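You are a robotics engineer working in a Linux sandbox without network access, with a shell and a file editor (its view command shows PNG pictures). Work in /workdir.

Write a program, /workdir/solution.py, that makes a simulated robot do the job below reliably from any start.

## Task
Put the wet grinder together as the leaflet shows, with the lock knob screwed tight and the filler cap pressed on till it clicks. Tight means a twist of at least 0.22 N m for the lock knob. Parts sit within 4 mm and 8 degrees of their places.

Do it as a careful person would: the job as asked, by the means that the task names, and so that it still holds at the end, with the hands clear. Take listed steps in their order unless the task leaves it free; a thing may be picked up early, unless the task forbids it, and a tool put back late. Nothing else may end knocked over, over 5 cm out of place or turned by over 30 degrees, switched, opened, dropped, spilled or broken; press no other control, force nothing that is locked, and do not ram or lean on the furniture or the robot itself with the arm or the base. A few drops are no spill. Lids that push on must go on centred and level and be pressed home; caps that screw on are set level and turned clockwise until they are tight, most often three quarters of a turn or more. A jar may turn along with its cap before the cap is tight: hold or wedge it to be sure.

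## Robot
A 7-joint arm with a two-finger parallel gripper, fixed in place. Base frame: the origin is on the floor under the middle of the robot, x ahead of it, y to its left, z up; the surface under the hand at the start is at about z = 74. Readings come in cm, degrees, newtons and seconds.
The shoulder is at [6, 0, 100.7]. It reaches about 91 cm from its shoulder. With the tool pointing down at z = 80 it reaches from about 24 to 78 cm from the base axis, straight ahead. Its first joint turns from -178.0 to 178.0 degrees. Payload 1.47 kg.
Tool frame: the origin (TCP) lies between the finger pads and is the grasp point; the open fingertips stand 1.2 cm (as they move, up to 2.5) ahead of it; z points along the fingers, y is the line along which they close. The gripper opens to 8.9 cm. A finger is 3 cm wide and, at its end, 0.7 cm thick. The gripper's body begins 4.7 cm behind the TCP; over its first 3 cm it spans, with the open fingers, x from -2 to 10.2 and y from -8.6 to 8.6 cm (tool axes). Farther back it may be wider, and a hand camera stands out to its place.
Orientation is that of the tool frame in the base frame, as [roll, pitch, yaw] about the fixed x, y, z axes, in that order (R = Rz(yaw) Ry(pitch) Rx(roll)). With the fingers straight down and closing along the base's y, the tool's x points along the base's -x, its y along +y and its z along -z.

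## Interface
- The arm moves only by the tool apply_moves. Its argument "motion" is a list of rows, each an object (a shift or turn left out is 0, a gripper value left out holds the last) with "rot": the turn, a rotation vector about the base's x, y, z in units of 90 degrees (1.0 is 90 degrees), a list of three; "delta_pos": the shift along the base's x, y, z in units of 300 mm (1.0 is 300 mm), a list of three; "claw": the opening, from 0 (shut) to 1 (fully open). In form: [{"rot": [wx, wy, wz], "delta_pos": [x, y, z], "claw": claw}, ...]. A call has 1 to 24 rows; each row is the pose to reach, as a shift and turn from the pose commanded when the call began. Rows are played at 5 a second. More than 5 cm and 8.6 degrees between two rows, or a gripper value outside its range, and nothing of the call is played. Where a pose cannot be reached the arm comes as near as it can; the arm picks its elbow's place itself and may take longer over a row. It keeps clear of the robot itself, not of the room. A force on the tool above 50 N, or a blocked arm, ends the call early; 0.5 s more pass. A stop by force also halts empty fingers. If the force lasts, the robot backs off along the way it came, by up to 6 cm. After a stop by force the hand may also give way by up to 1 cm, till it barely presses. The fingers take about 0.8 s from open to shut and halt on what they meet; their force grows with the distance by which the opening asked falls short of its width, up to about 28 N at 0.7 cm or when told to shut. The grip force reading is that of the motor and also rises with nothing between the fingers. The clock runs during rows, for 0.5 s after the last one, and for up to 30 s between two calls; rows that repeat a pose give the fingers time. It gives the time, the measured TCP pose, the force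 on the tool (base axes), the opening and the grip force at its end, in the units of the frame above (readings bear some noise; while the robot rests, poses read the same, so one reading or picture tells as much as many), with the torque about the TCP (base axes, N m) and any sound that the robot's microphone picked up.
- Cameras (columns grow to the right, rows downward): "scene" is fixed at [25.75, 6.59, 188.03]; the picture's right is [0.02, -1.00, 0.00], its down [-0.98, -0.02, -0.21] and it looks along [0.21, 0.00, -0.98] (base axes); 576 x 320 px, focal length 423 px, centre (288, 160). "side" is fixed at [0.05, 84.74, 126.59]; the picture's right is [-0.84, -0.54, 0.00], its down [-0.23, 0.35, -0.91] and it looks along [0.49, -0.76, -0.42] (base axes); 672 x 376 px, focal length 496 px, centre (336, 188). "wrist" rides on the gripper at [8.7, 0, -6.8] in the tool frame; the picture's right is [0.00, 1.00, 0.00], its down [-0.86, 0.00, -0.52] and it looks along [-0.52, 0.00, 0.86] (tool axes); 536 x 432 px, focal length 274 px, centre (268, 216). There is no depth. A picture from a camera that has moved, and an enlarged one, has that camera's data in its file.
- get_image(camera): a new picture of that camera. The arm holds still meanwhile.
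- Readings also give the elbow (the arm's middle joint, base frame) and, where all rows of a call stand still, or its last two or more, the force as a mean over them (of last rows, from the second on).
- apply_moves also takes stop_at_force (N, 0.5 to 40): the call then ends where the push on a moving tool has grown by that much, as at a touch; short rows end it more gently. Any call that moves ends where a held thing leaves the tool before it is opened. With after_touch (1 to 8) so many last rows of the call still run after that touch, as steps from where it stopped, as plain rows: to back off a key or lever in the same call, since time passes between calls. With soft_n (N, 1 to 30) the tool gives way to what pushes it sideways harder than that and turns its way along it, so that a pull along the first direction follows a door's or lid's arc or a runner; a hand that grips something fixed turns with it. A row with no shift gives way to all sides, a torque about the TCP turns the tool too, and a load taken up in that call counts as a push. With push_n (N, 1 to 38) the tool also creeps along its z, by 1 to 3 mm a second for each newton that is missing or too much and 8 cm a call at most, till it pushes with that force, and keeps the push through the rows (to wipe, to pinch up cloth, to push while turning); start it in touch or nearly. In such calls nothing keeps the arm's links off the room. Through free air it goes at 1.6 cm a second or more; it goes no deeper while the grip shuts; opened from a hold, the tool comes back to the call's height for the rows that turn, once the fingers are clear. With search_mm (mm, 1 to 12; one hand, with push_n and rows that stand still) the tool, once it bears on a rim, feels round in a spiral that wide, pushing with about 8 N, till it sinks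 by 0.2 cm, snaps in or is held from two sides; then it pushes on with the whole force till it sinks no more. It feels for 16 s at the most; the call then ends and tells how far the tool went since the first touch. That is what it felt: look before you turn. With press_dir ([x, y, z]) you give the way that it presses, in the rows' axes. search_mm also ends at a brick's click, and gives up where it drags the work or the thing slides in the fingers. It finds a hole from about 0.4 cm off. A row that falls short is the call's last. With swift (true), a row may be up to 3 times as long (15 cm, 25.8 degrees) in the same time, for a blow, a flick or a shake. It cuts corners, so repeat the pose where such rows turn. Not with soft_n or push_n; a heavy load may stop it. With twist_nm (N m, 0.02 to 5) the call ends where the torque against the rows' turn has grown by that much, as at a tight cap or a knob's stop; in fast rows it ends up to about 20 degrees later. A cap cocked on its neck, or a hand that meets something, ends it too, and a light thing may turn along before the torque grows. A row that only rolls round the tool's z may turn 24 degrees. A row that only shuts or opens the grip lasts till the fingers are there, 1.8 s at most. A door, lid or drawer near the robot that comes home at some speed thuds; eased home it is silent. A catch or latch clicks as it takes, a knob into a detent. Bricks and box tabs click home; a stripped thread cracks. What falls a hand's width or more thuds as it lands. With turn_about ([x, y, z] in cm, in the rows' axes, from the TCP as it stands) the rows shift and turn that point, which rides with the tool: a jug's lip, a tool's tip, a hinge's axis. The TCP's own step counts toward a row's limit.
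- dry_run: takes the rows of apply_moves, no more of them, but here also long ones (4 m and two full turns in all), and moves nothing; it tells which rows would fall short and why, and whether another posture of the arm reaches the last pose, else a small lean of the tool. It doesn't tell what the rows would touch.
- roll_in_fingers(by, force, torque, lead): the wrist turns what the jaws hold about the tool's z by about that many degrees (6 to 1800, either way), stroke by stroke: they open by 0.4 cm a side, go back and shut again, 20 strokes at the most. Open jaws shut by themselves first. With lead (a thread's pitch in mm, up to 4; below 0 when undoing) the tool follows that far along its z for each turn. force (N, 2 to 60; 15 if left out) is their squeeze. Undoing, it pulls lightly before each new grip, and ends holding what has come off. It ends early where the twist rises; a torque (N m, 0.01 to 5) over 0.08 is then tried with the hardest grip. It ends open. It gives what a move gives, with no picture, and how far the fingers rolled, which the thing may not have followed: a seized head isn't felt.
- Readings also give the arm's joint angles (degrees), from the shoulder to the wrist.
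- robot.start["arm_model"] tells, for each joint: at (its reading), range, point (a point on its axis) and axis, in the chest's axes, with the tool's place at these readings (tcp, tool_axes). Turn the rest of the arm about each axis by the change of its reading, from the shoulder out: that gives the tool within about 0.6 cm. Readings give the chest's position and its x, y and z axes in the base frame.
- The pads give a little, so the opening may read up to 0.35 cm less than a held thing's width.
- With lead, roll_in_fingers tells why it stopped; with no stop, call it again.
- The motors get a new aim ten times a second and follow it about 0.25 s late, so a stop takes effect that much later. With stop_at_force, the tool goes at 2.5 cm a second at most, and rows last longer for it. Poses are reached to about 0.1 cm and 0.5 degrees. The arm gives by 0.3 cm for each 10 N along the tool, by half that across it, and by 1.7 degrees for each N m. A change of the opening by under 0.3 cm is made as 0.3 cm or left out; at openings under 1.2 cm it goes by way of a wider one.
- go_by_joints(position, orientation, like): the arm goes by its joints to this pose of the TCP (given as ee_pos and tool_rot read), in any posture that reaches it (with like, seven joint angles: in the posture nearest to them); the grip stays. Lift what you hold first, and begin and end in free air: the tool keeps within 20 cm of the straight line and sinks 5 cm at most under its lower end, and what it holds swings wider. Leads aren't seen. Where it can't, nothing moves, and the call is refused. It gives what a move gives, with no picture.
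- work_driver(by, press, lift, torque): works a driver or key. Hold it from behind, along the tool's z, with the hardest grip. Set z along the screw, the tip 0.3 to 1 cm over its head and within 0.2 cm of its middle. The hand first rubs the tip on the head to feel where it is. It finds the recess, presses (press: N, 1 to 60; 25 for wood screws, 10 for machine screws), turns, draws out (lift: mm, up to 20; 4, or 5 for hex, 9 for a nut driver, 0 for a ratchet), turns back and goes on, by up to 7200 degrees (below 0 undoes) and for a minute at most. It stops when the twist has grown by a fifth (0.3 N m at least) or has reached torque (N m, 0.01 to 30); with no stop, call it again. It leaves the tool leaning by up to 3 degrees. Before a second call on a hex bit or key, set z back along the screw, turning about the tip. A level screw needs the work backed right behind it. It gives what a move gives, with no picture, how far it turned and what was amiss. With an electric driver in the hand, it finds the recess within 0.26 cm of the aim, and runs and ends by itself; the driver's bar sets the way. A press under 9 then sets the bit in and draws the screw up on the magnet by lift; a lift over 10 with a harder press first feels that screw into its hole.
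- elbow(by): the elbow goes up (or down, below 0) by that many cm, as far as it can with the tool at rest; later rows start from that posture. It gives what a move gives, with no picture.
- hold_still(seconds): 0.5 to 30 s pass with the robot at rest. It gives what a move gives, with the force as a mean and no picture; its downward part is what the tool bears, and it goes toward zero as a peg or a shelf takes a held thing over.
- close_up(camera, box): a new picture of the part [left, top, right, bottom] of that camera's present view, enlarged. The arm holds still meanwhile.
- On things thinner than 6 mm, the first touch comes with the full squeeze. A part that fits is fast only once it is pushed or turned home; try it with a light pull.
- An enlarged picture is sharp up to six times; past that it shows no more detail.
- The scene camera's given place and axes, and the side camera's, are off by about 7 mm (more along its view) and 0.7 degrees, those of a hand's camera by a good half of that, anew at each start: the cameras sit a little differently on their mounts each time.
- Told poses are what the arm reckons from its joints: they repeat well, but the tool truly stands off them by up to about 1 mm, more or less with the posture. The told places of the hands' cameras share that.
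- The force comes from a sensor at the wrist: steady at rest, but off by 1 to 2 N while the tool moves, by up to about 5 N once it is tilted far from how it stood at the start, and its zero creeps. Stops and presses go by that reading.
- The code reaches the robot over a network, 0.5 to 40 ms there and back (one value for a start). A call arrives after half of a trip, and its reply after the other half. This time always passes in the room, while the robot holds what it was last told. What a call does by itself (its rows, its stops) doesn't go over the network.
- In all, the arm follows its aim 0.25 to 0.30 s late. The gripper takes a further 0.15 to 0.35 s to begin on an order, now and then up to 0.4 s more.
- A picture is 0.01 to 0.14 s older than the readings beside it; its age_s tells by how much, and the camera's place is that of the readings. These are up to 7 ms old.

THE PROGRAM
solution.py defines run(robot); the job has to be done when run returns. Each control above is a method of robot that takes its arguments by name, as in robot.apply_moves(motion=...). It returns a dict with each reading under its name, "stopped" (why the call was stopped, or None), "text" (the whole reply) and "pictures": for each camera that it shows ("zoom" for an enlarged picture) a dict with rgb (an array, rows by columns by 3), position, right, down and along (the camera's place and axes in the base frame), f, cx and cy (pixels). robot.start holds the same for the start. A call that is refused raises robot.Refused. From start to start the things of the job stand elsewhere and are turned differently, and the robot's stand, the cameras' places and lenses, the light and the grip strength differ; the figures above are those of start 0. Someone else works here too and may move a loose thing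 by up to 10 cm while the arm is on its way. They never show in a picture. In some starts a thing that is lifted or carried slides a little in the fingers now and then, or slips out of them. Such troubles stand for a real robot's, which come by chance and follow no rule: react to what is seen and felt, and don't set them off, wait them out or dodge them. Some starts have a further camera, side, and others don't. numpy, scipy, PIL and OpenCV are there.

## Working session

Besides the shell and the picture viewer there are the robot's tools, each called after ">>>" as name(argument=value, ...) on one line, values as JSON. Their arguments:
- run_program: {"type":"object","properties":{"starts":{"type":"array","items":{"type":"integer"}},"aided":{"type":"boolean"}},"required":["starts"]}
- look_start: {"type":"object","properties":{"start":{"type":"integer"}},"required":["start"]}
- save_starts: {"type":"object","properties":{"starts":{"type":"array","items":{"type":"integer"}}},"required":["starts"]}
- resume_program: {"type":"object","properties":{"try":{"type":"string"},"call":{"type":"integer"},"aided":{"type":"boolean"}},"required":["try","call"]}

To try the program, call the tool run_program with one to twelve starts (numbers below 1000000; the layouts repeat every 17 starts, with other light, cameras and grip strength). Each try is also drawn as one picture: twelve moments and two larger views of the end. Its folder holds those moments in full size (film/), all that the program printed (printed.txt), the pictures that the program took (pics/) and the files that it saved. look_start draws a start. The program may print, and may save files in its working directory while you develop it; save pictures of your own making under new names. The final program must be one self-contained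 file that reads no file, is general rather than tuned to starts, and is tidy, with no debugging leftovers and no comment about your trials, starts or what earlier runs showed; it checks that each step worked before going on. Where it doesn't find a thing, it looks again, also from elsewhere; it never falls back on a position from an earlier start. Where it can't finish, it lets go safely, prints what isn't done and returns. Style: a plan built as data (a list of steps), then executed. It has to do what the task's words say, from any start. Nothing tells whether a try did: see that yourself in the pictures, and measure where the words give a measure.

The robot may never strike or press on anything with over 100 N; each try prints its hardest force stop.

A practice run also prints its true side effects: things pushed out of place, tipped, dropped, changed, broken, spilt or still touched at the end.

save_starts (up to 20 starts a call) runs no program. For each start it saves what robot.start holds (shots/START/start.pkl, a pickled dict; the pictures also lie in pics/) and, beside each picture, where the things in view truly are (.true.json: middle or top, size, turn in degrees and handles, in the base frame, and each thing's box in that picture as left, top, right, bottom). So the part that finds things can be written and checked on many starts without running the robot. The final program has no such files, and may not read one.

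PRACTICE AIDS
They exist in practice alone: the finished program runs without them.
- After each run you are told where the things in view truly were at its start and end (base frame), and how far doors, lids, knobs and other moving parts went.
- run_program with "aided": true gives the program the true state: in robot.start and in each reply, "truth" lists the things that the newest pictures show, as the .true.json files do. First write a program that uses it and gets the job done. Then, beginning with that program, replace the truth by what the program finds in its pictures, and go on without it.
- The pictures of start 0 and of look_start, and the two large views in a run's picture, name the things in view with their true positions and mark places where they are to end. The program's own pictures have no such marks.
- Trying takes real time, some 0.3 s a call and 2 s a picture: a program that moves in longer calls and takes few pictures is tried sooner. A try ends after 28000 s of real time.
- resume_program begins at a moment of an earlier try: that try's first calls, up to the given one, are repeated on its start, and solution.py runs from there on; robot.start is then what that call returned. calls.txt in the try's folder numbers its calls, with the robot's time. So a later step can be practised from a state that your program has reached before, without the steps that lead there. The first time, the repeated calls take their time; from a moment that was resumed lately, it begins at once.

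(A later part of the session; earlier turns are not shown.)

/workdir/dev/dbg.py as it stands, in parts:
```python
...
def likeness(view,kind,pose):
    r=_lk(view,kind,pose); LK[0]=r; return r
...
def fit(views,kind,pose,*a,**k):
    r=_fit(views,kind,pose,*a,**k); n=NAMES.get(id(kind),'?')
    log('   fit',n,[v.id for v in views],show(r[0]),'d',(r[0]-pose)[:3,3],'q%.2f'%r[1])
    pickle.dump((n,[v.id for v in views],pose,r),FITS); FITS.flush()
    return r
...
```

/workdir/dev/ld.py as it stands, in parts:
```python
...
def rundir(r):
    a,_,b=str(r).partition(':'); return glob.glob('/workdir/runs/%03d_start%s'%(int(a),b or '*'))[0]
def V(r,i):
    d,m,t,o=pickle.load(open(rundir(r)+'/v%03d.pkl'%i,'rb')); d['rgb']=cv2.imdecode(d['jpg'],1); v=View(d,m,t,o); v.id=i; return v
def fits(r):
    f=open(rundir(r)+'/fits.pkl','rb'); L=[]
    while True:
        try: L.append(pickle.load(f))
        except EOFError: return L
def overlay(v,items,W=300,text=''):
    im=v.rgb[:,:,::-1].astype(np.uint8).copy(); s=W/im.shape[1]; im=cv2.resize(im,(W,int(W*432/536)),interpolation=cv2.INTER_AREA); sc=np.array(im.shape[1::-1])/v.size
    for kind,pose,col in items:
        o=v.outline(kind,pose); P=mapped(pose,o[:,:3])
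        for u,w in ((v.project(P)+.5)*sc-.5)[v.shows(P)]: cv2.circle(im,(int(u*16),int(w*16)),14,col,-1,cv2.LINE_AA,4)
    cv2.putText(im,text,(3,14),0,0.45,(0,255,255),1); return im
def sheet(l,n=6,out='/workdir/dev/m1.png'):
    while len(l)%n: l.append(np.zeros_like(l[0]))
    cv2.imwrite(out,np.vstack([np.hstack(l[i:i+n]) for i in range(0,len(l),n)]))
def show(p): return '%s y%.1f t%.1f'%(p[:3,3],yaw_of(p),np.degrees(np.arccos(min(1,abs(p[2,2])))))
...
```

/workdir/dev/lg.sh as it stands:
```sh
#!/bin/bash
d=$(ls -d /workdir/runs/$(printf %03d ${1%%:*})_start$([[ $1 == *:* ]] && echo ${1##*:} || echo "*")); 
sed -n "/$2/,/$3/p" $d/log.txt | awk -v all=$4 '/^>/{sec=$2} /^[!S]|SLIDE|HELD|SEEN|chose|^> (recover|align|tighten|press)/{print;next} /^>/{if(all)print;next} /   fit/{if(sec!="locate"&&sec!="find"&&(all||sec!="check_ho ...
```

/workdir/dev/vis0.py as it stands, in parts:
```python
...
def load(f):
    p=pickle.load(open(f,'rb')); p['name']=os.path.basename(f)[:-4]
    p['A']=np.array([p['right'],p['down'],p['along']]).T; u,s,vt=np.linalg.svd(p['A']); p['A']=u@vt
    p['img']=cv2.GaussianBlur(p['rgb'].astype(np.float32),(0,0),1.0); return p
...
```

>>> run_program(starts=[0,1,3,18])

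```text
start 0: the program ran to its end; ended at 398 s after 238 calls; force stops 0; side effects: none; picture: runs/040_start0/film.png
truly, at the start (base frame, cm): wet grinder middle [49.3, 10.5, 85.6], turned -87.0 degrees; drive ring middle [60.3, -9.5, 75.0], turned -91.0 degrees; grinder drum middle [39.8, 37.6, 79.4], turned -88.0 degrees; nylon washer middle [60.2, -21.0, 75.4], turned -91.0 degrees; roller holder middle [51.3, -10.9, 77.3], turned -91.0 degrees; roller stone middle [36.3, -9.6, 78.2], turned -91.0 degrees; batter wiper middle [43.3, -10.0, 77.7], turned 179.0 degrees; roller stone middle [36.2, -18.9, 78.2], turned -91.0 degrees; batter wiper middle [43.2, -18.0, 77.7], turned 179.0 degrees; pressure plate middle [51.7, -20.1, 75.2], turned -91.0 degrees; steel spring middle [59.8, -15.8, 75.3], turned -91.0 degrees; drum lid middle [63.5, 37.2, 77.9], turned -94.0 degrees; lock knob middle [67.8, -10.1, 75.5], turned -91.0 degrees; filler cap middle [67.4, -19.6, 75.1], turned -91.0 degrees; teal tray middle [51.3, -14.9, 76.7], turned -91.0 degrees
truly, at the end (base frame, cm): wet grinder middle [49.3, 10.5, 85.6], turned -87.0 degrees; drive ring middle [44.4, 10.3, 82.1], turned 76.0 degrees; grinder drum middle [44.4, 10.3, 88.1], turned -129.0 degrees; nylon washer middle [44.4, 10.3, 91.3], turned -75.0 degrees; roller holder middle [44.3, 10.3, 89.4], turned -81.0 degrees; roller stone middle [45.0, 5.1, 88.3], turned -86.0 degrees; batter wiper middle [43.3, -10.0, 77.7], turned 179.0 degrees; roller stone middle [36.2, -18.9, 78.2], turned -91.0 degrees; batter wiper middle [43.2, -18.0, 77.7], turned 179.0 degrees; pressure plate middle [51.7, -20.1, 75.2], turned -91.0 degrees; steel spring middle [59.7, -15.8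, 75.3], turned -91.0 degrees; drum lid middle [63.5, 37.2, 77.9], turned -94.0 degrees; lock knob middle [67.8, -10.1, 75.5], turned -91.0 degrees; filler cap middle [67.4, -19.6, 75.1], turned -91.0 degrees; teal tray middle [51.3, -14.9, 76.7], turned -91.0 degrees
place drive ring: the fingers did not close on it
place roller holder: it slipped out of the fingers
place first stone: it does not sit in its place
place first stone: there is no room to grip it
place first stone: there is no room to grip it
place first stone: there is no room to grip it
place first stone: there is no room to grip it
Giving up: could not place the first stone.  Not fitted: first stone, second stone, first wiper, second wiper, roller holder, pressure plate, spring, lock knob, lock knob, lid, filler cap, filler cap

start 1: the program ran to its end; ended at 22 s after 14 calls; force stops 0; side effects: none; picture: runs/040_start1/film.png
truly, at the start (base frame, cm): wet grinder middle [45.0, 17.9, 85.6], turned -85.0 degrees; drive ring middle [55.1, -4.4, 75.0], turned -88.0 degrees; grinder drum middle [34.5, 42.5, 79.4], turned -90.0 degrees; nylon washer middle [55.5, -15.9, 75.4], turned -88.0 degrees; roller holder middle [46.2, -6.2, 77.3], turned -88.0 degrees; roller stone middle [31.1, -5.5, 78.2], turned -88.0 degrees; batter wiper middle [38.1, -5.7, 77.7], turned -178.0 degrees; roller stone middle [31.4, -14.8, 78.2], turned -88.0 degrees; batter wiper middle [38.4, -13.7, 77.7], turned -178.0 degrees; pressure plate middle [47.0, -15.4, 75.2], turned -88.0 degrees; steel spring middle [54.8, -10.7, 75.3], turned -88.0 degrees; drum lid middle [59.9, 45.4, 77.9], turned -85.0 degrees; lock knob middle [62.6, -4.6, 75.5], turned -88.0 degrees; filler cap middle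 [62.6, -14.1, 75.1], turned -88.0 degrees; teal tray middle [46.3, -10.2, 76.7], turned -88.0 degrees
truly, at the end (base frame, cm): wet grinder middle [45.0, 17.9, 85.6], turned -85.0 degrees; drive ring middle [55.1, -4.4, 75.0], turned -88.0 degrees; grinder drum middle [34.5, 42.5, 79.4], turned -90.0 degrees; nylon washer middle [55.5, -15.9, 75.4], turned -88.0 degrees; roller holder middle [46.2, -6.2, 77.3], turned -88.0 degrees; roller stone middle [31.1, -5.5, 78.2], turned -88.0 degrees; batter wiper middle [38.1, -5.7, 77.7], turned -178.0 degrees; roller stone middle [31.4, -14.8, 78.2], turned -88.0 degrees; batter wiper middle [38.4, -13.7, 77.7], turned -178.0 degrees; pressure plate middle [47.0, -15.4, 75.2], turned -88.0 degrees; steel spring middle [54.8, -10.7, 75.3], turned -88.0 degrees; drum lid middle [59.9, 45.4, 77.9], turned -85.0 degrees; lock knob middle [62.6, -4.6, 75.5], turned -88.0 degrees; filler cap middle [62.6, -14.1, 75.1], turned -88.0 degrees; teal tray middle [46.3, -10.2, 76.7], turned -88.0 degrees
Giving up: not found: grinder.  Not fitted: drive ring, drum, nylon washer, roller holder, first stone, second stone, first wiper, second wiper, roller holder, pressure plate, spring, lock knob, lock knob, lid, filler cap, filler cap

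start 3: the program ran to its end; ended at 407 s after 225 calls; force stops 0; side effects: none; picture: runs/040_start3/film.png
truly, at the start (base frame, cm): wet grinder middle [25.7, 48.7, 85.6], turned -46.0 degrees; drive ring middle [47.4, 42.4, 75.0], turned -45.0 degrees; grinder drum middle [2.5, 61.4, 79.4], turned -41.0 degrees; nylon washer middle [55.5, 34.3, 75.4], turned -45.0 degrees; roller holder middle [42.1, 35.0, 77.3], turned -45.0 degrees; roller stone middle [30.7, 25.2, 78.2], turned -45.0 degrees; batter wiper middle [35.9, 29.9, 77.7], turned -135.0 degrees; roller stone middle [37.2, 18.6, 78.2], turned -45.0 degrees; batter wiper middle [41.5, 24.2, 77.7], turned -135.0 degrees; pressure plate middle [48.9, 28.8, 75.2], turned -45.0 degrees; steel spring middle [51.5, 37.6, 75.3], turned -45.0 degrees; drum lid middle [18.7, 80.3, 77.9], turned -42.0 degrees; lock knob middle [53.0, 47.4, 75.5], turned -45.0 degrees; filler cap middle [59.5, 40.4, 75.1], turned -45.0 degrees; teal tray middle [44.9, 32.2, 76.7], turned -45.0 degrees
truly, at the end (base frame, cm): wet grinder middle [25.7, 48.7, 85.6], turned -46.0 degrees; drive ring middle [22.1, 45.4, 82.1], turned 71.0 degrees; grinder drum middle [22.1, 45.3, 88.1], turned -76.0 degrees; roller holder middle [22.1, 45.3, 89.4], turned -49.0 degrees; roller stone middle [25.4, 41.4, 88.3], turned -46.0 degrees; batter wiper middle [35.9, 29.9, 77.7], turned -135.0 degrees; roller stone middle [37.2, 18.6, 78.2], turned -45.0 degrees; batter wiper middle [41.5, 24.2, 77.7], turned -135.0 degrees; pressure plate middle [48.9, 28.9, 75.2], turned -45.0 degrees; steel spring middle [51.5, 37.6, 75.3], turned -45.0 degrees; drum lid middle [18.7, 80.3, 77.9], turned -42.0 degrees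; lock knob middle [53.0, 47.4, 75.5], turned -45.0 degrees; filler cap middle [59.5, 40.4, 75.1], turned -45.0 degrees; teal tray middle [44.9, 32.2, 76.7], turned -45.0 degrees; leaflet middle [75.6, 55.3, 87.3], turned -54.0 degrees
place first stone: it does not sit in its place
place first stone: there is no room to grip it
place first stone: there is no room to grip it
place first stone: there is no room to grip it
place first stone: not found: first stone
Giving up: could not place the first stone.  Not fitted: first stone, second stone, first wiper, second wiper, roller holder, pressure plate, spring, lock knob, lock knob, lid, filler cap, filler cap

start 18: the program ran to its end; ended at 938 s after 418 calls; force stops 0; side effects: none; picture: runs/040_start18/film.png
truly, at the start (base frame, cm): wet grinder middle [45.0, 17.9, 85.6], turned -86.0 degrees; drive ring middle [55.1, -4.4, 75.0], turned -88.0 degrees; grinder drum middle [34.5, 42.5, 79.4], turned -90.0 degrees; nylon washer middle [55.5, -15.9, 75.4], turned -88.0 degrees; roller holder middle [46.2, -6.2, 77.3], turned -88.0 degrees; roller stone middle [31.1, -5.6, 78.2], turned -88.0 degrees; batter wiper middle [38.1, -5.7, 77.7], turned -178.0 degrees; roller stone middle [31.4, -14.9, 78.2], turned -88.0 degrees; batter wiper middle [38.4, -13.7, 77.7], turned -178.0 degrees; pressure plate middle [47.0, -15.4, 75.2], turned -88.0 degrees; steel spring middle [54.8, -10.7, 75.3], turned -88.0 degrees; drum lid middle [59.9, 45.3, 77.9], turned -85.0 degrees; lock knob middle [62.6, -4.7, 75.5], turned -88.0 degrees; filler cap middle [62.6, -14.2, 75.1], turned -88.0 degrees; teal tray middle [46.3, -10.2, 76.7], turned -88.0 degrees
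truly, at the end (base frame, cm): wet grinder middle [45.0, 17.9, 85.6], turned -86.0 degrees; grinder drum middle [40.1, 17.5, 88.1], turned -119.0 degrees; roller holder middle [40.1, 17.6, 89.5], turned -85.0 degrees; roller stone middle [40.6, 12.6, 88.3], turned -85.0 degrees; batter wiper middle [38.3, -5.7, 77.7], turned -175.0 degrees; roller stone middle [34.2, -11.3, 78.2], turned 23.0 degrees; batter wiper middle [38.7, -13.7, 77.7], turned -172.0 degrees; pressure plate middle [47.0, -15.4, 75.2], turned -88.0 degrees; steel spring middle [54.8, -10.7, 75.3], turned -88.0 degrees; drum lid middle [59.9, 45.3, 77.9], turned -85.0 degrees; lock knob middle [62.6, -4.7, 75.5], turned -88.0 degrees; filler cap middle [62.7, -14.2, 75.1], turned -88.0 degrees; teal tray middle [46.3, -10.2, 76.7], turned -88.0 degrees; noodle disc middle [42.0, -14.8, 43.5], turned -90.0 degrees; barrel cradle middle [42.0, -2.0, 44.2], turned -90.0 degrees; blue tray middle [50.5, -6.0, 42.6], turned -90.0 degrees
place first stone: it does not sit in its place
place first stone: not found: first stone
place first stone: it does not go on
place first stone: it slipped out of the fingers
place first stone: it does not go on
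Giving up: could not place the first stone.  Not fitted: first stone, second stone, first wiper, second wiper, roller holder, pressure plate, spring, lock knob, lock knob, lid, filler cap, filler cap
```

```bash
cd /workdir/dev; for s in 0 3 18; do echo == $s; ./lg.sh 40:$s "STEP 0" "STEP 4" | grep -v "fit\|chose\|HELD"; ./lg.sh 40:$s "STEP 4" "recover"; done; cat ../runs/040_start1/log.txt | cut -c1-150
```

```text
== 0
STEP 0 place drive ring robot
 74.8 2 [60.69,-9.85,77.21] [-179.7,38.9,-48.2] F [0.5,2.0,1.8] M [-0.02,-0.05,0.0] w 0.0 22.1
! pick the fingers did not close on it lk 0.61
! transfer the fingers did not close on it lk 0.61
> recover
 103.1 2 [62.52,-12.87,77.24] [-179.9,38.6,-114.1] F [-0.2,0.2,0.1] M [-0.04,-0.03,-0.02] w 5.36 27.9
 124.7 24 {sf: 4.0} [44.64,10.7,95.84] [-179.8,38.6,51.7] F [-0.1,0.0,-0.3] M [0.0,-0.02,0.01] w 5.36 27.7 
 130.1 24 {sf: 4.0} [44.58,10.68,91.07] [-179.8,38.6,51.7] F [-0.1,0.0,-0.3] M [0.0,-0.01,0.01] w 5.36 27.9 
 135.4 24 {sf: 4.0} [44.62,10.72,86.32] [-179.8,38.6,51.7] F [-0.1,0.1,-0.2] M [0.0,-0.02,0.01] w 5.36 28.4 
 138.5 13 {sf: 4.0} [44.63,10.7,84.36] [-179.8,38.6,51.7] F [-0.2,0.1,0.6] M [0.0,-0.02,0.0] w 5.36 27.3 stopped in row 13: FORCE
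 SEEN lk 0.38
STEP 1 place drum robot
 161.7 2 [39.03,36.82,80.47] [-179.8,-27.2,48.1] F [0.4,0.3,0.2] M [0.06,0.0,0.28] w 2.74 27.8
 SLIDE drum [-0.07 -0. 0.13] [0.61 0.32 0.33]
 183.5 24 {sf: 8.0} [43.24,10.09,99.63] [179.5,-26.7,15.4] F [0.1,0.1,-13.4] M [-0.05,0.11,0.0] w 2.59 28.1 
 188.9 24 {sf: 8.0} [43.2,10.05,94.88] [179.5,-26.7,15.4] F [-0.3,0.1,-13.5] M [-0.05,0.09,-0.01] w 2.59 28.1 
 194.2 24 {sf: 8.0} [43.25,10.07,90.23] [179.5,-26.8,15.4] F [1.4,-1.0,-12.8] M [-0.03,0.1,-0.02] w 2.59 28.0 
 196.3 6 {sf: 8.0} [43.17,10.03,89.45] [179.6,-26.8,15.4] F [0.1,-0.8,-10.9] M [-0.03,0.04,-0.02] w 2.59 28.0 stopped in row 6: FORCE
 SEEN lk 0.56
STEP 2 place nylon washer robot
 219.3 2 [60.19,-21.03,77.58] [179.9,0.0,0.0] F [-0.1,0.0,0.5] M [0.0,-0.02,0.01] w 2.77 28.1
 238.0 24 {sf: 4.0} [44.24,10.36,95.45] [179.7,-0.2,15.4] F [-0.2,0.2,-0.2] M [-0.03,-0.03,0.01] w 2.77 27.9 
 241.1 12 {sf: 4.0} [44.32,10.36,93.48] [179.7,-0.2,15.4] F [-0.2,0.1,0.5] M [0.0,-0.01,0.01] w 2.77 28.4 stopped in row 12: FORCE
 SEEN lk 0.62
STEP 3 place roller holder robot
 264.7 2 [51.23,-10.86,81.04] [180.0,-0.1,-1.0] F [-0.1,-0.2,0.1] M [0.03,-0.03,0.01] w 3.82 27.8
 268.8 10 [51.24,-10.87,96.09] [180.0,-0.1,-1.0] F [-0.3,0.0,-0.3] M [0.0,-0.05,0.01] w 0.0 22.7 stopped in row 6: the held thing left the tool
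! sight it slipped out of the fingers lk 0.78
! transfer it slipped out of the fingers lk 0.78
> recover
 287.1 2 [51.31,-9.88,81.08] [-179.9,0.1,2.2] F [-0.4,0.3,-0.2] M [-0.04,-0.07,0.0] w 3.82 27.1
 307.9 24 {sf: 4.0} [44.39,10.32,99.74] [179.9,0.0,3.5] F [-0.4,0.1,-1.0] M [0.0,-0.08,0.0] w 3.82 27.7 
 313.3 24 {sf: 4.0} [44.39,10.33,94.99] [179.9,0.0,3.5] F [-0.3,0.2,-1.1] M [-0.02,-0.06,0.01] w 3.82 27.6 
 315.5 11 {sf: 4.0} [44.38,10.29,93.68] [179.9,0.0,3.5] F [-0.3,0.1,-1.1] M [-0.01,-0.03,0.0] w 3.82 28.1 stopped in row 8: FORCE
 317.1 5 {sf: 4.0} [44.35,10.3,93.15] [179.9,0.0,3.5] F [-0.4,0.0,-0.1] M [0.0,-0.02,0.0] w 3.82 27.7 stopped in row 5: FORCE
 SEEN lk 0.58
STEP 4 place first stone robot
STEP 4 place first stone robot
 chose 3.42 0.0 Grip(depth=0.8,pitch=0,offset=-0.8,heading=0.0) 90.0
 fit STONE [49] [ 36.31 -10.18 78.23] y-90.7 t0.0 d [0.01 0.04 0.02] q0.89
 fit STONE [48,49] [ 36.31 -10.21 78.21] y-90.7 t0.0 d [ 0.01 0.01 -0.01] q0.81
 345.3 2 [36.33,-9.43,79.07] [179.9,0.3,89.2] F [-0.2,0.2,-0.4] M [-0.02,-0.06,0.01] w 7.6 27.3
 fit STONE [50] [ 36.28 -10.13 78.22] y-90.7 t0.3 d [-0.04 0.08 0.02] q0.79
 HELD first stone pick [-0.77 0. 0.87] seen-held (([ 0.08,-0.04,-0.02]),([ 0. , 0.24,-0.1 ]))
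 fit HOLDER [51] [44.33 10.27 92.43] y-176.5 t0.0 d [-0. -0.02 -0. ] q0.96
 365.2 24 {sf: 4.0} [44.6,5.3,91.09] [-179.8,0.5,93.1] F [-0.3,0.0,-5.5] M [0.05,-0.05,0.0] w 7.56 27.8 
 368.1 12 {sf: 4.0} [44.6,5.31,89.17] [-179.9,0.4,93.1] F [0.1,0.2,-3.8] M [0.04,-0.08,0.0] w 7.56 27.2 stopped in row 12: FORCE
 fit STONE [53] [45. 4.53 88.25] y-89.9 t0.2 d [ 0.02 -0.06 -0.08] q0.42
! inspect it does not sit in its place lk 0.10
! transfer it does not sit in its place lk 0.10
> recover
== 3
STEP 0 place drive ring robot
 88.5 2 [47.9,42.23,77.16] [179.9,39.0,-23.9] F [-0.2,-0.2,0.3] M [0.01,-0.04,-0.02] w 5.4 27.6
 108.0 24 {sf: 4.0} [22.09,45.88,95.81] [179.8,39.2,91.8] F [0.0,-0.2,-0.1] M [0.06,-0.01,0.0] w 5.4 27.9 
 113.4 24 {sf: 4.0} [22.12,45.84,90.97] [179.8,39.3,91.8] F [-0.3,-0.2,-0.5] M [0.01,-0.04,0.03] w 5.4 28.1 
 118.8 24 {sf: 4.0} [22.14,45.84,86.16] [179.9,39.3,91.8] F [0.1,-0.2,-0.2] M [0.04,0.01,-0.01] w 5.4 28.4 
 121.7 12 {sf: 4.0} [22.13,45.84,84.27] [179.9,39.3,91.8] F [-0.1,-0.6,0.6] M [0.05,0.0,0.01] w 5.4 27.8 stopped in row 12: FORCE
 SEEN lk 0.43
STEP 1 place drum robot
 146.0 2 [2.69,60.46,80.4] [179.8,-27.3,96.2] F [1.0,0.1,-0.3] M [0.05,0.06,0.08] w 2.69 28.0
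 167.8 24 {sf: 8.0} [21.81,44.38,99.5] [179.9,-27.4,68.0] F [0.0,-0.2,-13.5] M [-0.08,0.04,0.01] w 2.6 27.8 
 173.1 24 {sf: 8.0} [21.76,44.38,94.71] [179.9,-27.4,68.0] F [0.2,-0.4,-13.4] M [-0.06,0.08,0.04] w 2.6 28.2 
 178.5 24 {sf: 8.0} [21.79,44.42,89.97] [179.8,-27.4,68.0] F [0.2,-0.5,-13.7] M [-0.02,0.07,0.04] w 2.6 28.1 
 180.5 6 {sf: 8.0} [21.75,44.28,89.28] [179.7,-27.5,68.1] F [0.9,0.0,-11.0] M [-0.01,-0.01,0.03] w 2.6 27.7 stopped in row 6: FORCE
 SEEN lk 0.64
STEP 2 place nylon washer robot
 205.7 2 [55.51,34.27,77.4] [-179.7,0.1,-35.9] F [0.3,-0.1,-0.4] M [0.02,0.03,0.01] w 2.73 27.8
 225.2 24 {sf: 4.0} [22.18,45.28,95.19] [-179.8,0.0,73.6] F [0.3,-0.3,-0.1] M [0.04,0.05,0.0] w 2.73 28.1 
 228.0 12 {sf: 4.0} [22.14,45.32,93.5] [-179.8,0.0,73.6] F [0.1,-0.7,0.3] M [0.05,0.02,0.0] w 2.73 28.3 stopped in row 11: FORCE
 SEEN lk 0.62
STEP 3 place roller holder robot
 249.4 2 [42.11,34.99,81.08] [-179.9,0.1,45.2] F [-0.1,-1.4,2.2] M [0.1,-0.04,-0.02] w 3.8 27.8
 272.7 24 {sf: 4.0} [22.19,45.28,99.65] [-179.9,0.2,44.2] F [0.3,-0.2,-0.9] M [0.03,0.04,0.0] w 3.8 27.8 
 278.1 24 {sf: 4.0} [22.16,45.35,94.86] [-179.9,0.2,44.2] F [0.4,-0.1,-0.9] M [0.02,0.07,0.0] w 3.8 27.9 
 280.7 10 {sf: 4.0} [22.15,45.37,93.17] [-179.9,0.2,44.2] F [0.0,-0.5,-0.2] M [0.03,0.02,0.01] w 3.8 28.0 stopped in row 10: FORCE
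 SEEN lk 0.58
STEP 4 place first stone robot
STEP 4 place first stone robot
 chose 3.08 0.0 Grip(depth=0.8,pitch=0,offset=-0.8,heading=0.0) 90.0
 fit STONE [44] [31.1 24.77 78.22] y-45.0 t0.0 d [-0.03 -0.01 -0.01] q0.88
 fit STONE [43,44] [31.12 24.75 78.2 ] y-45.1 t0.0 d [-0.02 0.03 -0.03] q0.57
 309.7 2 [30.52,25.32,79.07] [-180.0,-0.1,135.0] F [-0.1,-0.4,-0.2] M [0.04,0.0,0.0] w 7.56 27.4
 fit STONE [45] [31.04 24.81 78.18] y-44.9 t0.4 d [-0.06 0.08 -0.01] q0.81
 HELD first stone pick [-0.83 0. 0.87] seen-held (([0.1 ,0.01,0.01]),([ 0. , 0.41,-0.06]))
 fit HOLDER [46] [22.1 45.36 92.42] y-135.9 t0.0 d [-0.03 0.02 -0. ] q0.91
 330.0 24 {sf: 4.0} [25.56,41.86,91.05] [179.9,-0.2,133.9] F [0.5,-0.4,-5.2] M [0.08,0.1,0.01] w 7.56 27.4 
 333.1 12 {sf: 4.0} [25.58,41.82,89.18] [180.0,-0.1,133.9] F [0.4,-0.1,-5.3] M [0.05,0.08,0.0] w 7.56 27.7 stopped in row 12: FORCE
 fit STONE [48] [25.7 41.22 88.29] y-46.3 t0.5 d [ 0.02 -0.01 -0.03] q0.45
! inspect it does not sit in its place lk 0.08
! transfer it does not sit in its place lk 0.08
> recover
== 18
STEP 0 place drive ring robot
 85.1 2 [55.43,-4.74,77.23] [180.0,38.7,-47.8] F [0.5,-0.2,-0.1] M [0.02,0.08,0.02] w 5.24 27.3
 103.6 24 {sf: 4.0} [40.33,17.9,95.86] [179.8,38.5,52.2] F [-0.5,0.1,0.3] M [0.03,-0.09,0.04] w 5.16 25.8 
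 108.9 24 {sf: 4.0} [40.37,17.88,91.1] [179.8,38.5,52.2] F [-0.2,-0.1,0.4] M [0.07,-0.04,0.01] w 5.16 25.5 
 114.3 24 {sf: 4.0} [40.41,17.88,86.4] [179.8,38.6,52.2] F [-0.4,-0.1,0.3] M [0.05,-0.07,0.04] w 5.16 25.4 
 117.3 13 {sf: 4.0} [40.4,17.86,84.37] [179.7,38.5,52.2] F [-0.5,0.1,1.6] M [0.03,-0.1,0.05] w 5.16 26.2 stopped in row 13: FORCE
 SEEN lk 0.43
STEP 1 place drum robot
 140.6 2 [33.89,41.68,80.47] [-179.9,-27.0,54.1] F [0.3,0.6,-0.1] M [-0.07,0.04,0.11] w 2.59 27.9
 161.4 24 {sf: 8.0} [39.16,17.01,99.55] [-179.9,-26.9,28.3] F [-0.5,0.9,-13.6] M [-0.18,0.05,-0.07] w 2.59 28.2 
 166.8 24 {sf: 8.0} [39.11,17.01,94.77] [-179.9,-26.9,28.3] F [-0.5,0.9,-13.5] M [-0.19,0.05,-0.06] w 2.59 28.1 
 172.9 24 {sf: 8.0} [39.16,16.99,90.0] [-179.9,-26.8,28.3] F [0.2,1.4,-13.4] M [-0.19,0.03,-0.07] w 2.59 27.8 
 174.3 6 {sf: 8.0} [39.14,17.0,89.77] [-179.9,-26.9,28.3] F [0.4,1.6,-11.9] M [-0.15,-0.05,-0.07] w 2.59 27.7 stopped in row 4: FORCE
 175.6 6 {sf: 8.0} [39.13,17.0,89.79] [-179.9,-26.8,28.3] F [-0.4,0.8,-10.2] M [-0.08,-0.04,-0.04] w 2.59 27.8 stopped in row 4: FORCE
 SLIDE drum [-0.24 -0. 0.48] [0.29 0.86 0.15]
 SEEN lk 0.64
STEP 2 place nylon washer robot
 199.5 2 [55.45,-15.88,77.41] [180.0,-0.1,0.1] F [-0.1,0.4,0.2] M [-0.06,-0.01,0.0] w 2.75 27.9
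 218.2 24 {sf: 4.0} [40.07,17.54,95.12] [-179.9,-0.3,16.5] F [0.1,0.7,0.0] M [-0.12,0.02,0.01] w 2.75 28.1 
 220.9 12 {sf: 4.0} [40.09,17.5,93.51] [-179.9,-0.3,16.5] F [-0.5,0.5,0.8] M [-0.1,-0.05,0.0] w 2.75 27.8 stopped in row 11: FORCE
 SEEN lk 0.61
STEP 3 place roller holder robot
 243.0 2 [46.12,-6.18,81.05] [179.7,-0.2,1.8] F [0.0,0.6,0.2] M [-0.11,0.01,0.0] w 3.81 27.1
 262.7 24 {sf: 4.0} [40.08,17.55,99.73] [179.9,-0.2,4.1] F [-0.2,0.6,-0.5] M [-0.09,-0.02,0.0] w 3.81 27.4 
 268.1 24 {sf: 4.0} [40.05,17.5,94.89] [179.9,-0.2,4.1] F [0.0,0.5,-0.3] M [-0.08,0.0,0.0] w 3.81 27.2 
 271.0 11 {sf: 4.0} [40.09,17.5,93.16] [179.9,-0.2,4.1] F [-0.2,0.5,0.5] M [-0.1,-0.01,0.01] w 3.81 27.0 stopped in row 11: FORCE
 SEEN lk 0.60
STEP 4 place first stone robot
STEP 4 place first stone robot
 chose 3.28 0.0 Grip(depth=0.8,pitch=0,offset=-0.8,heading=0.0) 90.0
 fit STONE [45] [31.15 -6.16 78.2 ] y-88.3 t0.0 d [-0.02 -0.02 -0. ] q0.88
 fit STONE [44,45] [31.16 -6.19 78.18] y-88.3 t0.0 d [-0.01 0.01 -0.03] q0.72
 303.8 2 [31.12,-5.35,79.04] [179.9,0.0,91.9] F [0.1,0.7,0.1] M [-0.13,0.02,0.01] w 7.56 28.0
 fit STONE [46] [31.16 -6.13 78.19] y-88.2 t0.5 d [0.01 0.06 0.02] q0.77
 HELD first stone pick [-0.84 0. 0.86] seen-held (([ 0.06, 0.02,-0.02]),([0. ,0.44,0.05]))
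 fit HOLDER [47] [40.08 17.49 92.4 ] y-176.0 t0.0 d [ 0.01 -0.02 0. ] q0.96
 325.9 24 {sf: 4.0} [40.4,12.57,91.0] [180.0,0.0,94.0] F [-0.1,0.6,-4.9] M [-0.06,0.01,0.02] w 7.56 27.4 
 328.8 12 {sf: 4.0} [40.44,12.61,89.15] [179.9,0.0,94.0] F [0.4,0.8,-3.0] M [-0.04,0.01,0.02] w 7.56 27.6 stopped in row 12: FORCE
 fit STONE [49] [40.83 11.8 88.27] y-88.8 t0.1 d [-0.02 -0.02 -0.03] q0.44
! inspect it does not sit in its place lk 0.09
! transfer it does not sit in its place lk 0.09
> recover
> survey calls 0 views 0
   fit GRINDER [1] [40.32 18.9  74.  ] y4.9 t0.0 d [-0.08 -0.3  -0.  ] q0.72
   fit GRINDER [1] [49.77 19.72 74.  ] y-175.1 t0.0 d [-0.4  -0.16 -0.  ] q0.51
   fit TRAY [1] [49.15 -8.55 74.  ] y1.7 t0.0 d [-0.05  0.25  0.  ] q0.91
   fit TRAY [1] [63.46 -9.36 74.  ] y144.8 t0.0 d [-0.14  0.24  0.  ] q0.43
   fit TRAY [1] [30.99 -6.16 74.  ] y80.6 t0.0 d [ 0.19  1.04 -0.  ] q0.27
   4.6 go_by 0  [37.52, 17.44, 116.69] [-179.9, -14.8, 28.9] F [0.4, 0.4, 0.0] M [-0.04, 0.07, -0.01] w 8.89 0.0 J [ 1  1 -1] 
> find calls 1 views 1
   6.4 apply 6  [43.89, 25.29, 111.95] [179.8, -28.2, 33.9] F [0.2, 0.3, -0.1] M [-0.02, 0.02, -0.02] w 8.89 0.2 J [ 4  3 -2] 
   fit TRAY [2] [ 58.56 -15.31  74.  ] y99.6 t0.0 d [-0.16  0.04 -0.  ] q0.31
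   fit GRINDER [2] [39.66 17.35 73.98] y5.0 t0.0 d [ 0.13 -0.1  -0.02] q0.70
   fit GRINDER [2] [49.7  18.22 73.99] y-175.0 t0.0 d [ 0.4   0.09 -0.01] q0.47
   fit DRUM [2] [34.02 41.99 82.4 ] y0.0 t0.0 d [-0.01  0.14  0.  ] q0.64
   fit DRUM [2] [53.65 -9.37 82.4 ] y0.0 t0.0 d [-0.13  0.03 -0.  ] q0.57
   fit DRUM [2] [77.87  3.37 82.4 ] y0.0 t0.0 d [ 0.09  0.03 -0.  ] q0.50
   fit DRUM [2] [70.99  5.45 82.4 ] y0.0 t0.0 d [-0.03  0.1  -0.  ] q0.46
   fit LID [2] [58.89 44.91 81.8 ] y0.0 t0.0 d [-0.13  0.06 -0.  ] q0.74
   fit LID [2] [68.76 -1.87 81.8 ] y0.0 t0.0 d [-0.02  0.03 -0.  ] q0.33
   fit LID [2] [78.32  3.44 81.8 ] y0.0 t0.0 d [0.04 0.09 0.  ] q0.31
   fit LID [2] [ 9.63 25.12 81.8 ] y0.0 t0.0 d [0.11 0.02 0.  ] q0.32
   10.4 apply 9  [35.82, 40.81, 111.99] [180.0, -28.0, 53.6] F [0.4, 0.4, -0.2] M [-0.05, 0.04, -0.01] w 8.89 0.0 J [14  6 -4] 
   14.5 apply 17  [46.18, 6.18, 112.01] [-179.8, -28.2, 8.6] F [0.3, 0.2, 0.2] M [-0.02, 0.06, -0.02] w 8.89 0.1 J [-5 -4  4] 
   fit TRAY [4] [45.41 -9.93 73.99] y2.7 t0.0 d [-0.25 -0.05 -0.01] q0.65
   fit TRAY [4] [59.85 -9.01 74.  ] y4.2 t0.0 d [-0.21  0.07  0.  ] q0.33
> calibrate calls 4 views 4
> find calls 4 views 4
   16.8 apply 7  [38.69, 15.61, 108.94] [-179.9, -28.1, 25.5] F [0.4, -0.1, 0.0] M [0.02, 0.06, 0.02] w 8.89 0.1 J [-1 -1  0] 
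   fit GRINDER [5] [39.47 17.47 73.99] y4.9 t0.0 d [ 0.03 -0.14 -0.01] q0.26
   fit GRINDER [5] [49.2  18.12 74.  ] y-176.8 t0.0 d [-0.02 -0.17 -0.  ] q0.21
   18.9 apply 5  [38.36, 23.03, 108.96] [179.7, -28.1, 35.2] F [0.2, 0.2, -0.2] M [-0.01, 0.02, 0.0] w 8.89 0.0 J [ 3  2 -2] 
   fit GRINDER [6] [39.59 17.46 73.98] y4.6 t0.0 d [ 0.04 -0.12 -0.02] q0.49
   fit GRINDER [6] [49.18 18.16 74.  ] y-174.7 t0.0 d [-0.14 -0.1  -0.  ] q0.33
   21.8 apply 8  [39.14, 8.47, 108.91] [-179.9, -28.3, 14.3] F [0.3, 0.3, 0.0] M [-0.04, 0.04, -0.03] w 8.89 0.0 J [-3 -4  3] 
   fit GRINDER [7] [39.47 16.39 74.  ] y7.2 t0.0 d [ 0.12  0.35 -0.  ] q0.41
   fit GRINDER [7] [48.98 17.65 74.  ] y-171.1 t0.0 d [-0.08  0.25 -0.  ] q0.24
! find not found: grinder lk 0.09
! calibrate not found: grinder lk 0.09
! survey not found: grinder lk 0.09
```

```bash
cd /workdir/dev; cat > t9.py <<'E'
from ld import *
l=[]
for a in sys.argv[3:]:
    r,i=a.rsplit('/',1); i=int(i); F=fits(r); v=V(r,i); f=[x for x in F if i in x[1] and len(x[1])<3 and x[0]!='?']
    f=sorted(f,key=lambda x:-x[3][1])[:1]
    l.append(overlay(v,[(getattr(core,x[0]),x[3][0],(0,255,0)) for x in f],int(sys.argv[2]),a+' '+' '.join('%s %.2f'%(x[0][:5],x[3][1]) for x in f)))
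sheet(l,int(sys.argv[1]))
E
python t9.py 3 520 40:0/53 40:3/48 40:18/49 40:1/2 40:1/5 40:1/6
```

```text
(no output)
```

View /workdir/dev/m1.png

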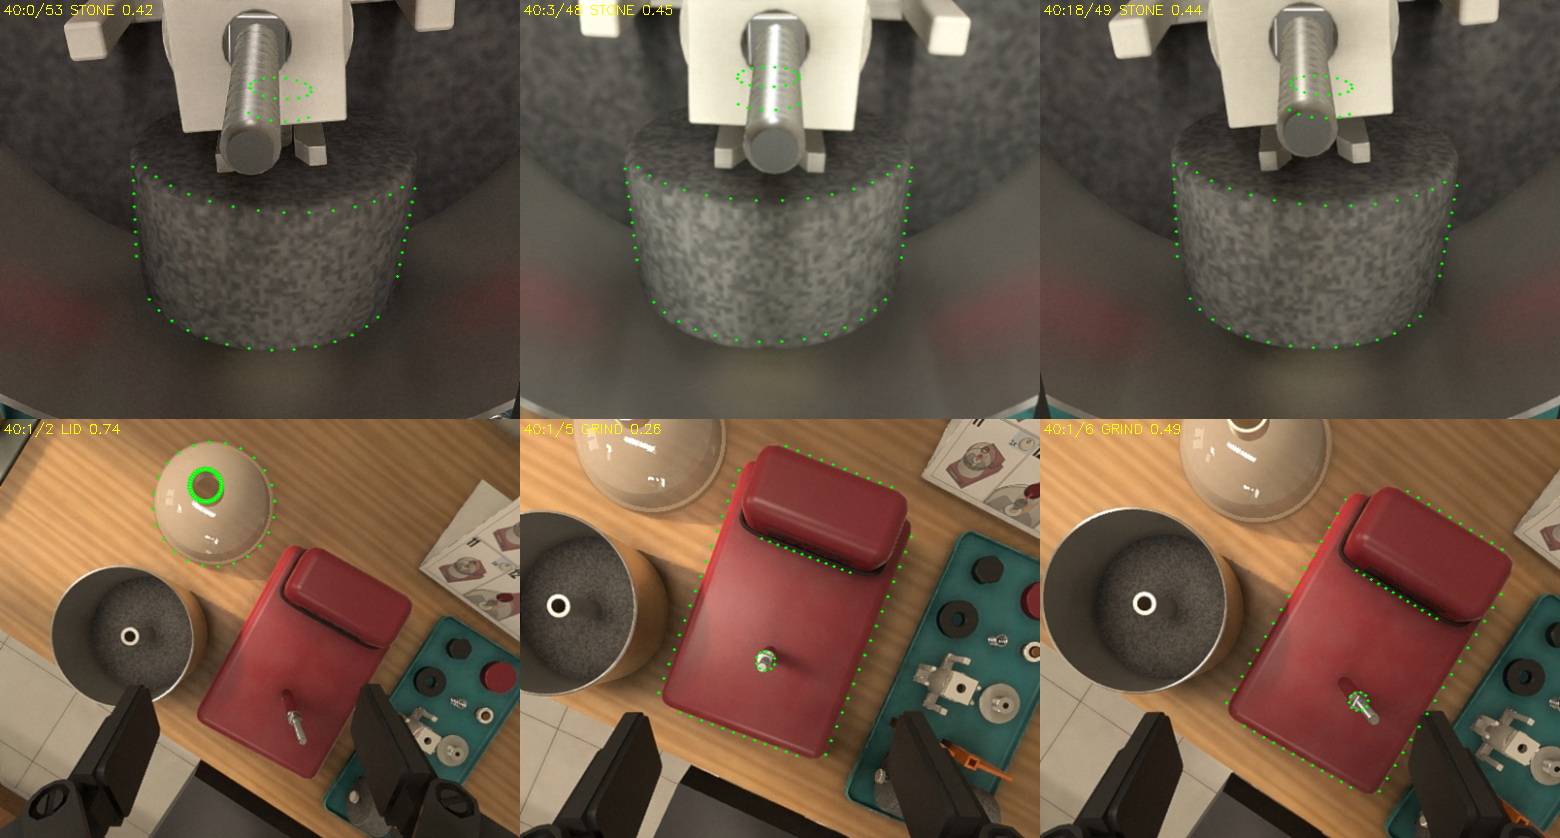

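```bash
cd /workdir; python - <<'E'
import json,glob,pickle
for s in range(0,20):
    fs=glob.glob('shots/%d/pics/*scene*.true.json'%s)
    if not fs: continue
    t=json.load(open(fs[0])); t=t if isinstance(t,list) else t.get('things',t)
    st=pickle.load(open('shots/%d/start.pkl'%s,'rb')); w=st['pictures']['wrist']
    print(s,round(w['f'],1),w['cx'],w['cy'],w['rgb'].shape,[(x['name'][:9],x['size']) for x in t if x['name'] in('wet grinder','drum lid')])
E
cd dev; python - <<'E'
from ld import *
for i in (2,5,6):
    d,m,t,o=pickle.load(open(rundir('40:1')+'/v%03d.pkl'%i,'rb')); print({k:v for k,v in d.items() if k!='jpg'}, (inv(t)@m)[:3,3])
E
```

```text
0 273.5 268.0 216.0 (432, 536, 3) [('wet grind', [22.4, 33.1, 23.3]), ('drum lid', [21.5, 21.5, 7.8])]
1 273.5 268.0 216.0 (432, 536, 3) [('wet grind', [22.4, 33.1, 23.3]), ('drum lid', [21.5, 21.5, 7.8])]
2 273.5 268.0 216.0 (432, 536, 3) [('wet grind', [22.4, 33.1, 23.3]), ('drum lid', [21.5, 21.5, 7.8])]
3 273.5 268.0 216.0 (432, 536, 3) [('wet grind', [22.4, 33.1, 23.3]), ('drum lid', [21.5, 21.5, 7.8])]
4 273.5 268.0 216.0 (432, 536, 3) [('wet grind', [22.4, 33.1, 23.3]), ('drum lid', [21.5, 21.5, 7.8])]
5 273.5 268.0 216.0 (432, 536, 3) [('wet grind', [22.4, 33.1, 23.3]), ('drum lid', [21.5, 21.5, 7.8])]
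6 273.5 268.0 216.0 (432, 536, 3) [('wet grind', [22.4, 33.1, 23.3]), ('drum lid', [21.5, 21.5, 7.8])]
7 273.5 268.0 216.0 (432, 536, 3) [('wet grind', [22.4, 33.1, 23.3]), ('drum lid', [21.5, 21.5, 7.8])]
8 273.5 268.0 216.0 (432, 536, 3) [('wet grind', [22.4, 33.1, 23.3]), ('drum lid', [21.5, 21.5, 7.8])]
9 273.5 268.0 216.0 (432, 536, 3) [('wet grind', [22.4, 33.1, 23.3]), ('drum lid', [21.5, 21.5, 7.8])]
10 273.5 268.0 216.0 (432, 536, 3) [('wet grind', [22.4, 33.1, 23.3]), ('drum lid', [21.5, 21.5, 7.8])]
11 273.5 268.0 216.0 (432, 536, 3) [('wet grind', [22.4, 33.1, 23.3]), ('drum lid', [21.5, 21.5, 7.8])]
12 273.5 268.0 216.0 (432, 536, 3) [('wet grind', [22.4, 33.1, 23.3]), ('drum lid', [21.5, 21.5, 7.8])]
13 273.5 268.0 216.0 (432, 536, 3) [('wet grind', [22.4, 33.1, 23.3]), ('drum lid', [21.5, 21.5, 7.8])]
14 273.5 268.0 216.0 (432, 536, 3) [('wet grind', [22.4, 33.1, 23.3]), ('drum lid', [21.5, 21.5, 7.8])]
15 273.5 268.0 216.0 (432, 536, 3) [('wet grind', [22.4, 33.1, 23.3]), ('drum lid', [21.5, 21.5, 7.8])]
16 273.5 268.0 216.0 (432, 536, 3) [('wet grind', [22.4, 33.1, 23.3]), ('drum lid', [21.5, 21.5, 7.8])]
{'position': array([ 47.61,  27.75, 122.01]), 'right': array([ 0.56, -0.83,  0.  ]), 'down': array([-0.83, -0.56,  0.05]), 'along': array([-0.04, -0.03, -1.  ]), 'f': 273.5, 'cx': 268.0, 'cy': 216.0, 'age_s': 0.019} [ 8.58 -0.02 -6.79]
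{'position': array([ 42.74,  17.48, 118.99]), 'right': array([ 0.43, -0.9 , -0.  ]), 'down': array([-0.9 , -0.43,  0.05]), 'along': array([-0.05, -0.02, -1.  ]), 'f': 323.4, 'cx': 268.0, 'cy': 233.9, 'age_s': 0.029} [ 8.58 -0.02 -6.79]
{'position': array([ 42.04,  25.6 , 119.02]), 'right': array([ 0.58, -0.82,  0.01]), 'down': array([-0.82, -0.57,  0.05]), 'along': array([-0.04, -0.03, -1.  ]), 'f': 323.6, 'cx': 269.1, 'cy': 233.6, 'age_s': 0.038} [ 8.58 -0.02 -6.79]
```

```bash
cd /workdir/dev; grep -h "mount" ../runs/040*/log.txt; python - <<'E'
from ld import *
for r in ('40:1','40:18','40:0','40:3'):
    F=fits(r)
    for f in F:
        if f[0] in('GRINDER','TRAY','LID','DRUM') and f[3][1]>0.25 and 1<f[1][0]<8:
            k=getattr(core,f[0]); v=V(r,f[1][0]); p,q,_=fit([v],k,f[3][0],(1,1,2,0,0,5*bool(k.period)),1.0 if k.size>10 else .5)
            m=q*likeness(v,k,p)
            if m>0.15: print(r,f[0],f[1],'q0 %.2f m0 %.2f'%(f[3][1],f[3][1]*likeness(v,k,f[3][0])),show(p),'q %.2f m %.2f'%(q,m))
E
```

```text
  mount [ 8.71  0.15 -6.71] [44.31 10.29 97.34]
  mount [ 8.25 -0.13 -6.97] [40.07 17.5  97.3 ]
  mount [ 8.5   0.14 -6.59] [22.16 45.3  97.33]
40:1 TRAY [2] q0 0.31 m0 0.04 [ 58.86 -17.86  69.06] y93.9 t0.0 q 0.76 m 0.21
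40:1 GRINDER [2] q0 0.70 m0 0.28 [39.57 17.29 73.61] y5.4 t0.0 q 0.76 m 0.34
40:1 DRUM [2] q0 0.64 m0 0.46 [33.6  42.44 81.18] y0.0 t0.0 q 1.00 m 0.82
40:1 DRUM [2] q0 0.57 m0 0.28 [ 53.76 -10.03  81.69] y0.0 t0.0 q 0.59 m 0.30
40:1 LID [2] q0 0.74 m0 0.49 [59.34 45.46 80.39] y0.0 t0.0 q 0.91 m 0.64
40:1 TRAY [4] q0 0.65 m0 0.29 [ 45.59 -10.18  73.31] y2.4 t0.0 q 0.94 m 0.46
40:1 GRINDER [5] q0 0.26 m0 0.07 [39.54 17.47 73.48] y5.3 t0.0 q 0.67 m 0.29
40:1 GRINDER [6] q0 0.49 m0 0.15 [39.6  17.33 73.51] y5.2 t0.0 q 0.86 m 0.38
40:1 GRINDER [7] q0 0.41 m0 0.09 [39.49 17.18 73.43] y5.5 t0.0 q 0.65 m 0.27
40:18 TRAY [2] q0 0.59 m0 0.13 [ 60.04 -14.87  75.45] y93.1 t0.0 q 0.71 m 0.19
40:18 GRINDER [2] q0 0.78 m0 0.34 [40.66 17.51 74.05] y4.6 t0.0 q 0.80 m 0.36
40:18 DRUM [2] q0 0.49 m0 0.34 [34.94 42.76 81.75] y0.0 t0.0 q 0.89 m 0.71
40:18 DRUM [2] q0 0.44 m0 0.21 [ 54.47 -10.24  82.09] y0.0 t0.0 q 0.48 m 0.23
40:18 LID [2] q0 0.85 m0 0.56 [60.41 45.21 81.94] y0.0 t0.0 q 0.83 m 0.55
40:18 TRAY [4] q0 0.92 m0 0.45 [ 46.6  -10.57  73.77] y1.7 t0.0 q 0.86 m 0.41
40:18 GRINDER [5] q0 0.61 m0 0.26 [40.72 17.39 74.09] y4.2 t0.0 q 0.61 m 0.26
40:0 TRAY [2] q0 0.70 m0 0.30 [ 50.41 -14.93  74.27] y-1.0 t0.0 q 0.91 m 0.41
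40:0 TRAY [2] q0 0.47 m0 0.12 [ 64.76 -14.92  74.54] y-0.6 t0.0 q 0.68 m 0.22
40:0 GRINDER [2] q0 0.88 m0 0.40 [43.79 10.22 74.05] y3.0 t0.0 q 0.84 m 0.36
40:0 DRUM [2] q0 0.85 m0 0.65 [39.26 37.89 81.91] y0.0 t0.0 q 1.00 m 0.80
40:0 DRUM [2] q0 0.51 m0 0.26 [ 58.36 -16.31  81.83] y0.0 t0.0 q 0.54 m 0.28
40:0 LID [2] q0 0.86 m0 0.61 [63.23 37.4  81.06] y0.0 t0.0 q 0.98 m 0.71
40:0 LID [2] q0 0.43 m0 0.17 [ 51.22 -15.25  81.41] y0.0 t0.0 q 0.46 m 0.18
40:0 GRINDER [3] q0 0.64 m0 0.26 [43.9  10.32 74.16] y3.2 t0.0 q 0.74 m 0.30
40:0 GRINDER [3] q0 0.42 m0 0.08 [48.67 10.57 73.33] y2.7 t0.0 q 0.63 m 0.16
40:3 TRAY [2] q0 0.94 m0 0.47 [44.57 32.27 73.86] y44.9 t0.0 q 0.94 m 0.47
40:3 TRAY [2] q0 0.44 m0 0.10 [54.7  43.16 74.37] y46.1 t0.0 q 0.62 m 0.16
40:3 GRINDER [2] q0 0.47 m0 0.14 [22.61 44.63 74.37] y43.7 t0.0 q 0.67 m 0.24
40:3 DRUM [2] q0 0.76 m0 0.59 [ 2.   61.77 82.16] y0.0 t0.0 q 0.71 m 0.57
40:3 DRUM [2] q0 0.48 m0 0.23 [50.18 36.07 82.38] y0.0 t0.0 q 0.46 m 0.22
40:3 DRUM [2] q0 0.49 m0 0.14 [59.37 56.65 83.48] y0.0 t0.0 q 0.56 m 0.16
40:3 LID [2] q0 0.42 m0 0.20 [44.34 31.82 81.93] y0.0 t0.0 q 0.46 m 0.21
40:3 LID [2] q0 0.40 m0 0.15 [57.09 62.97 82.48] y0.0 t0.0 q 0.42 m 0.15
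40:3 GRINDER [3] q0 0.90 m0 0.34 [21.92 45.21 74.12] y44.4 t0.0 q 0.88 m 0.33
40:3 LID [3] q0 0.64 m0 0.42 [18.33 80.56 81.75] y0.0 t0.0 q 0.64 m 0.42
40:3 GRINDER [4] q0 0.64 m0 0.28 [22.   45.42 74.35] y43.8 t0.0 q 0.78 m 0.36
```

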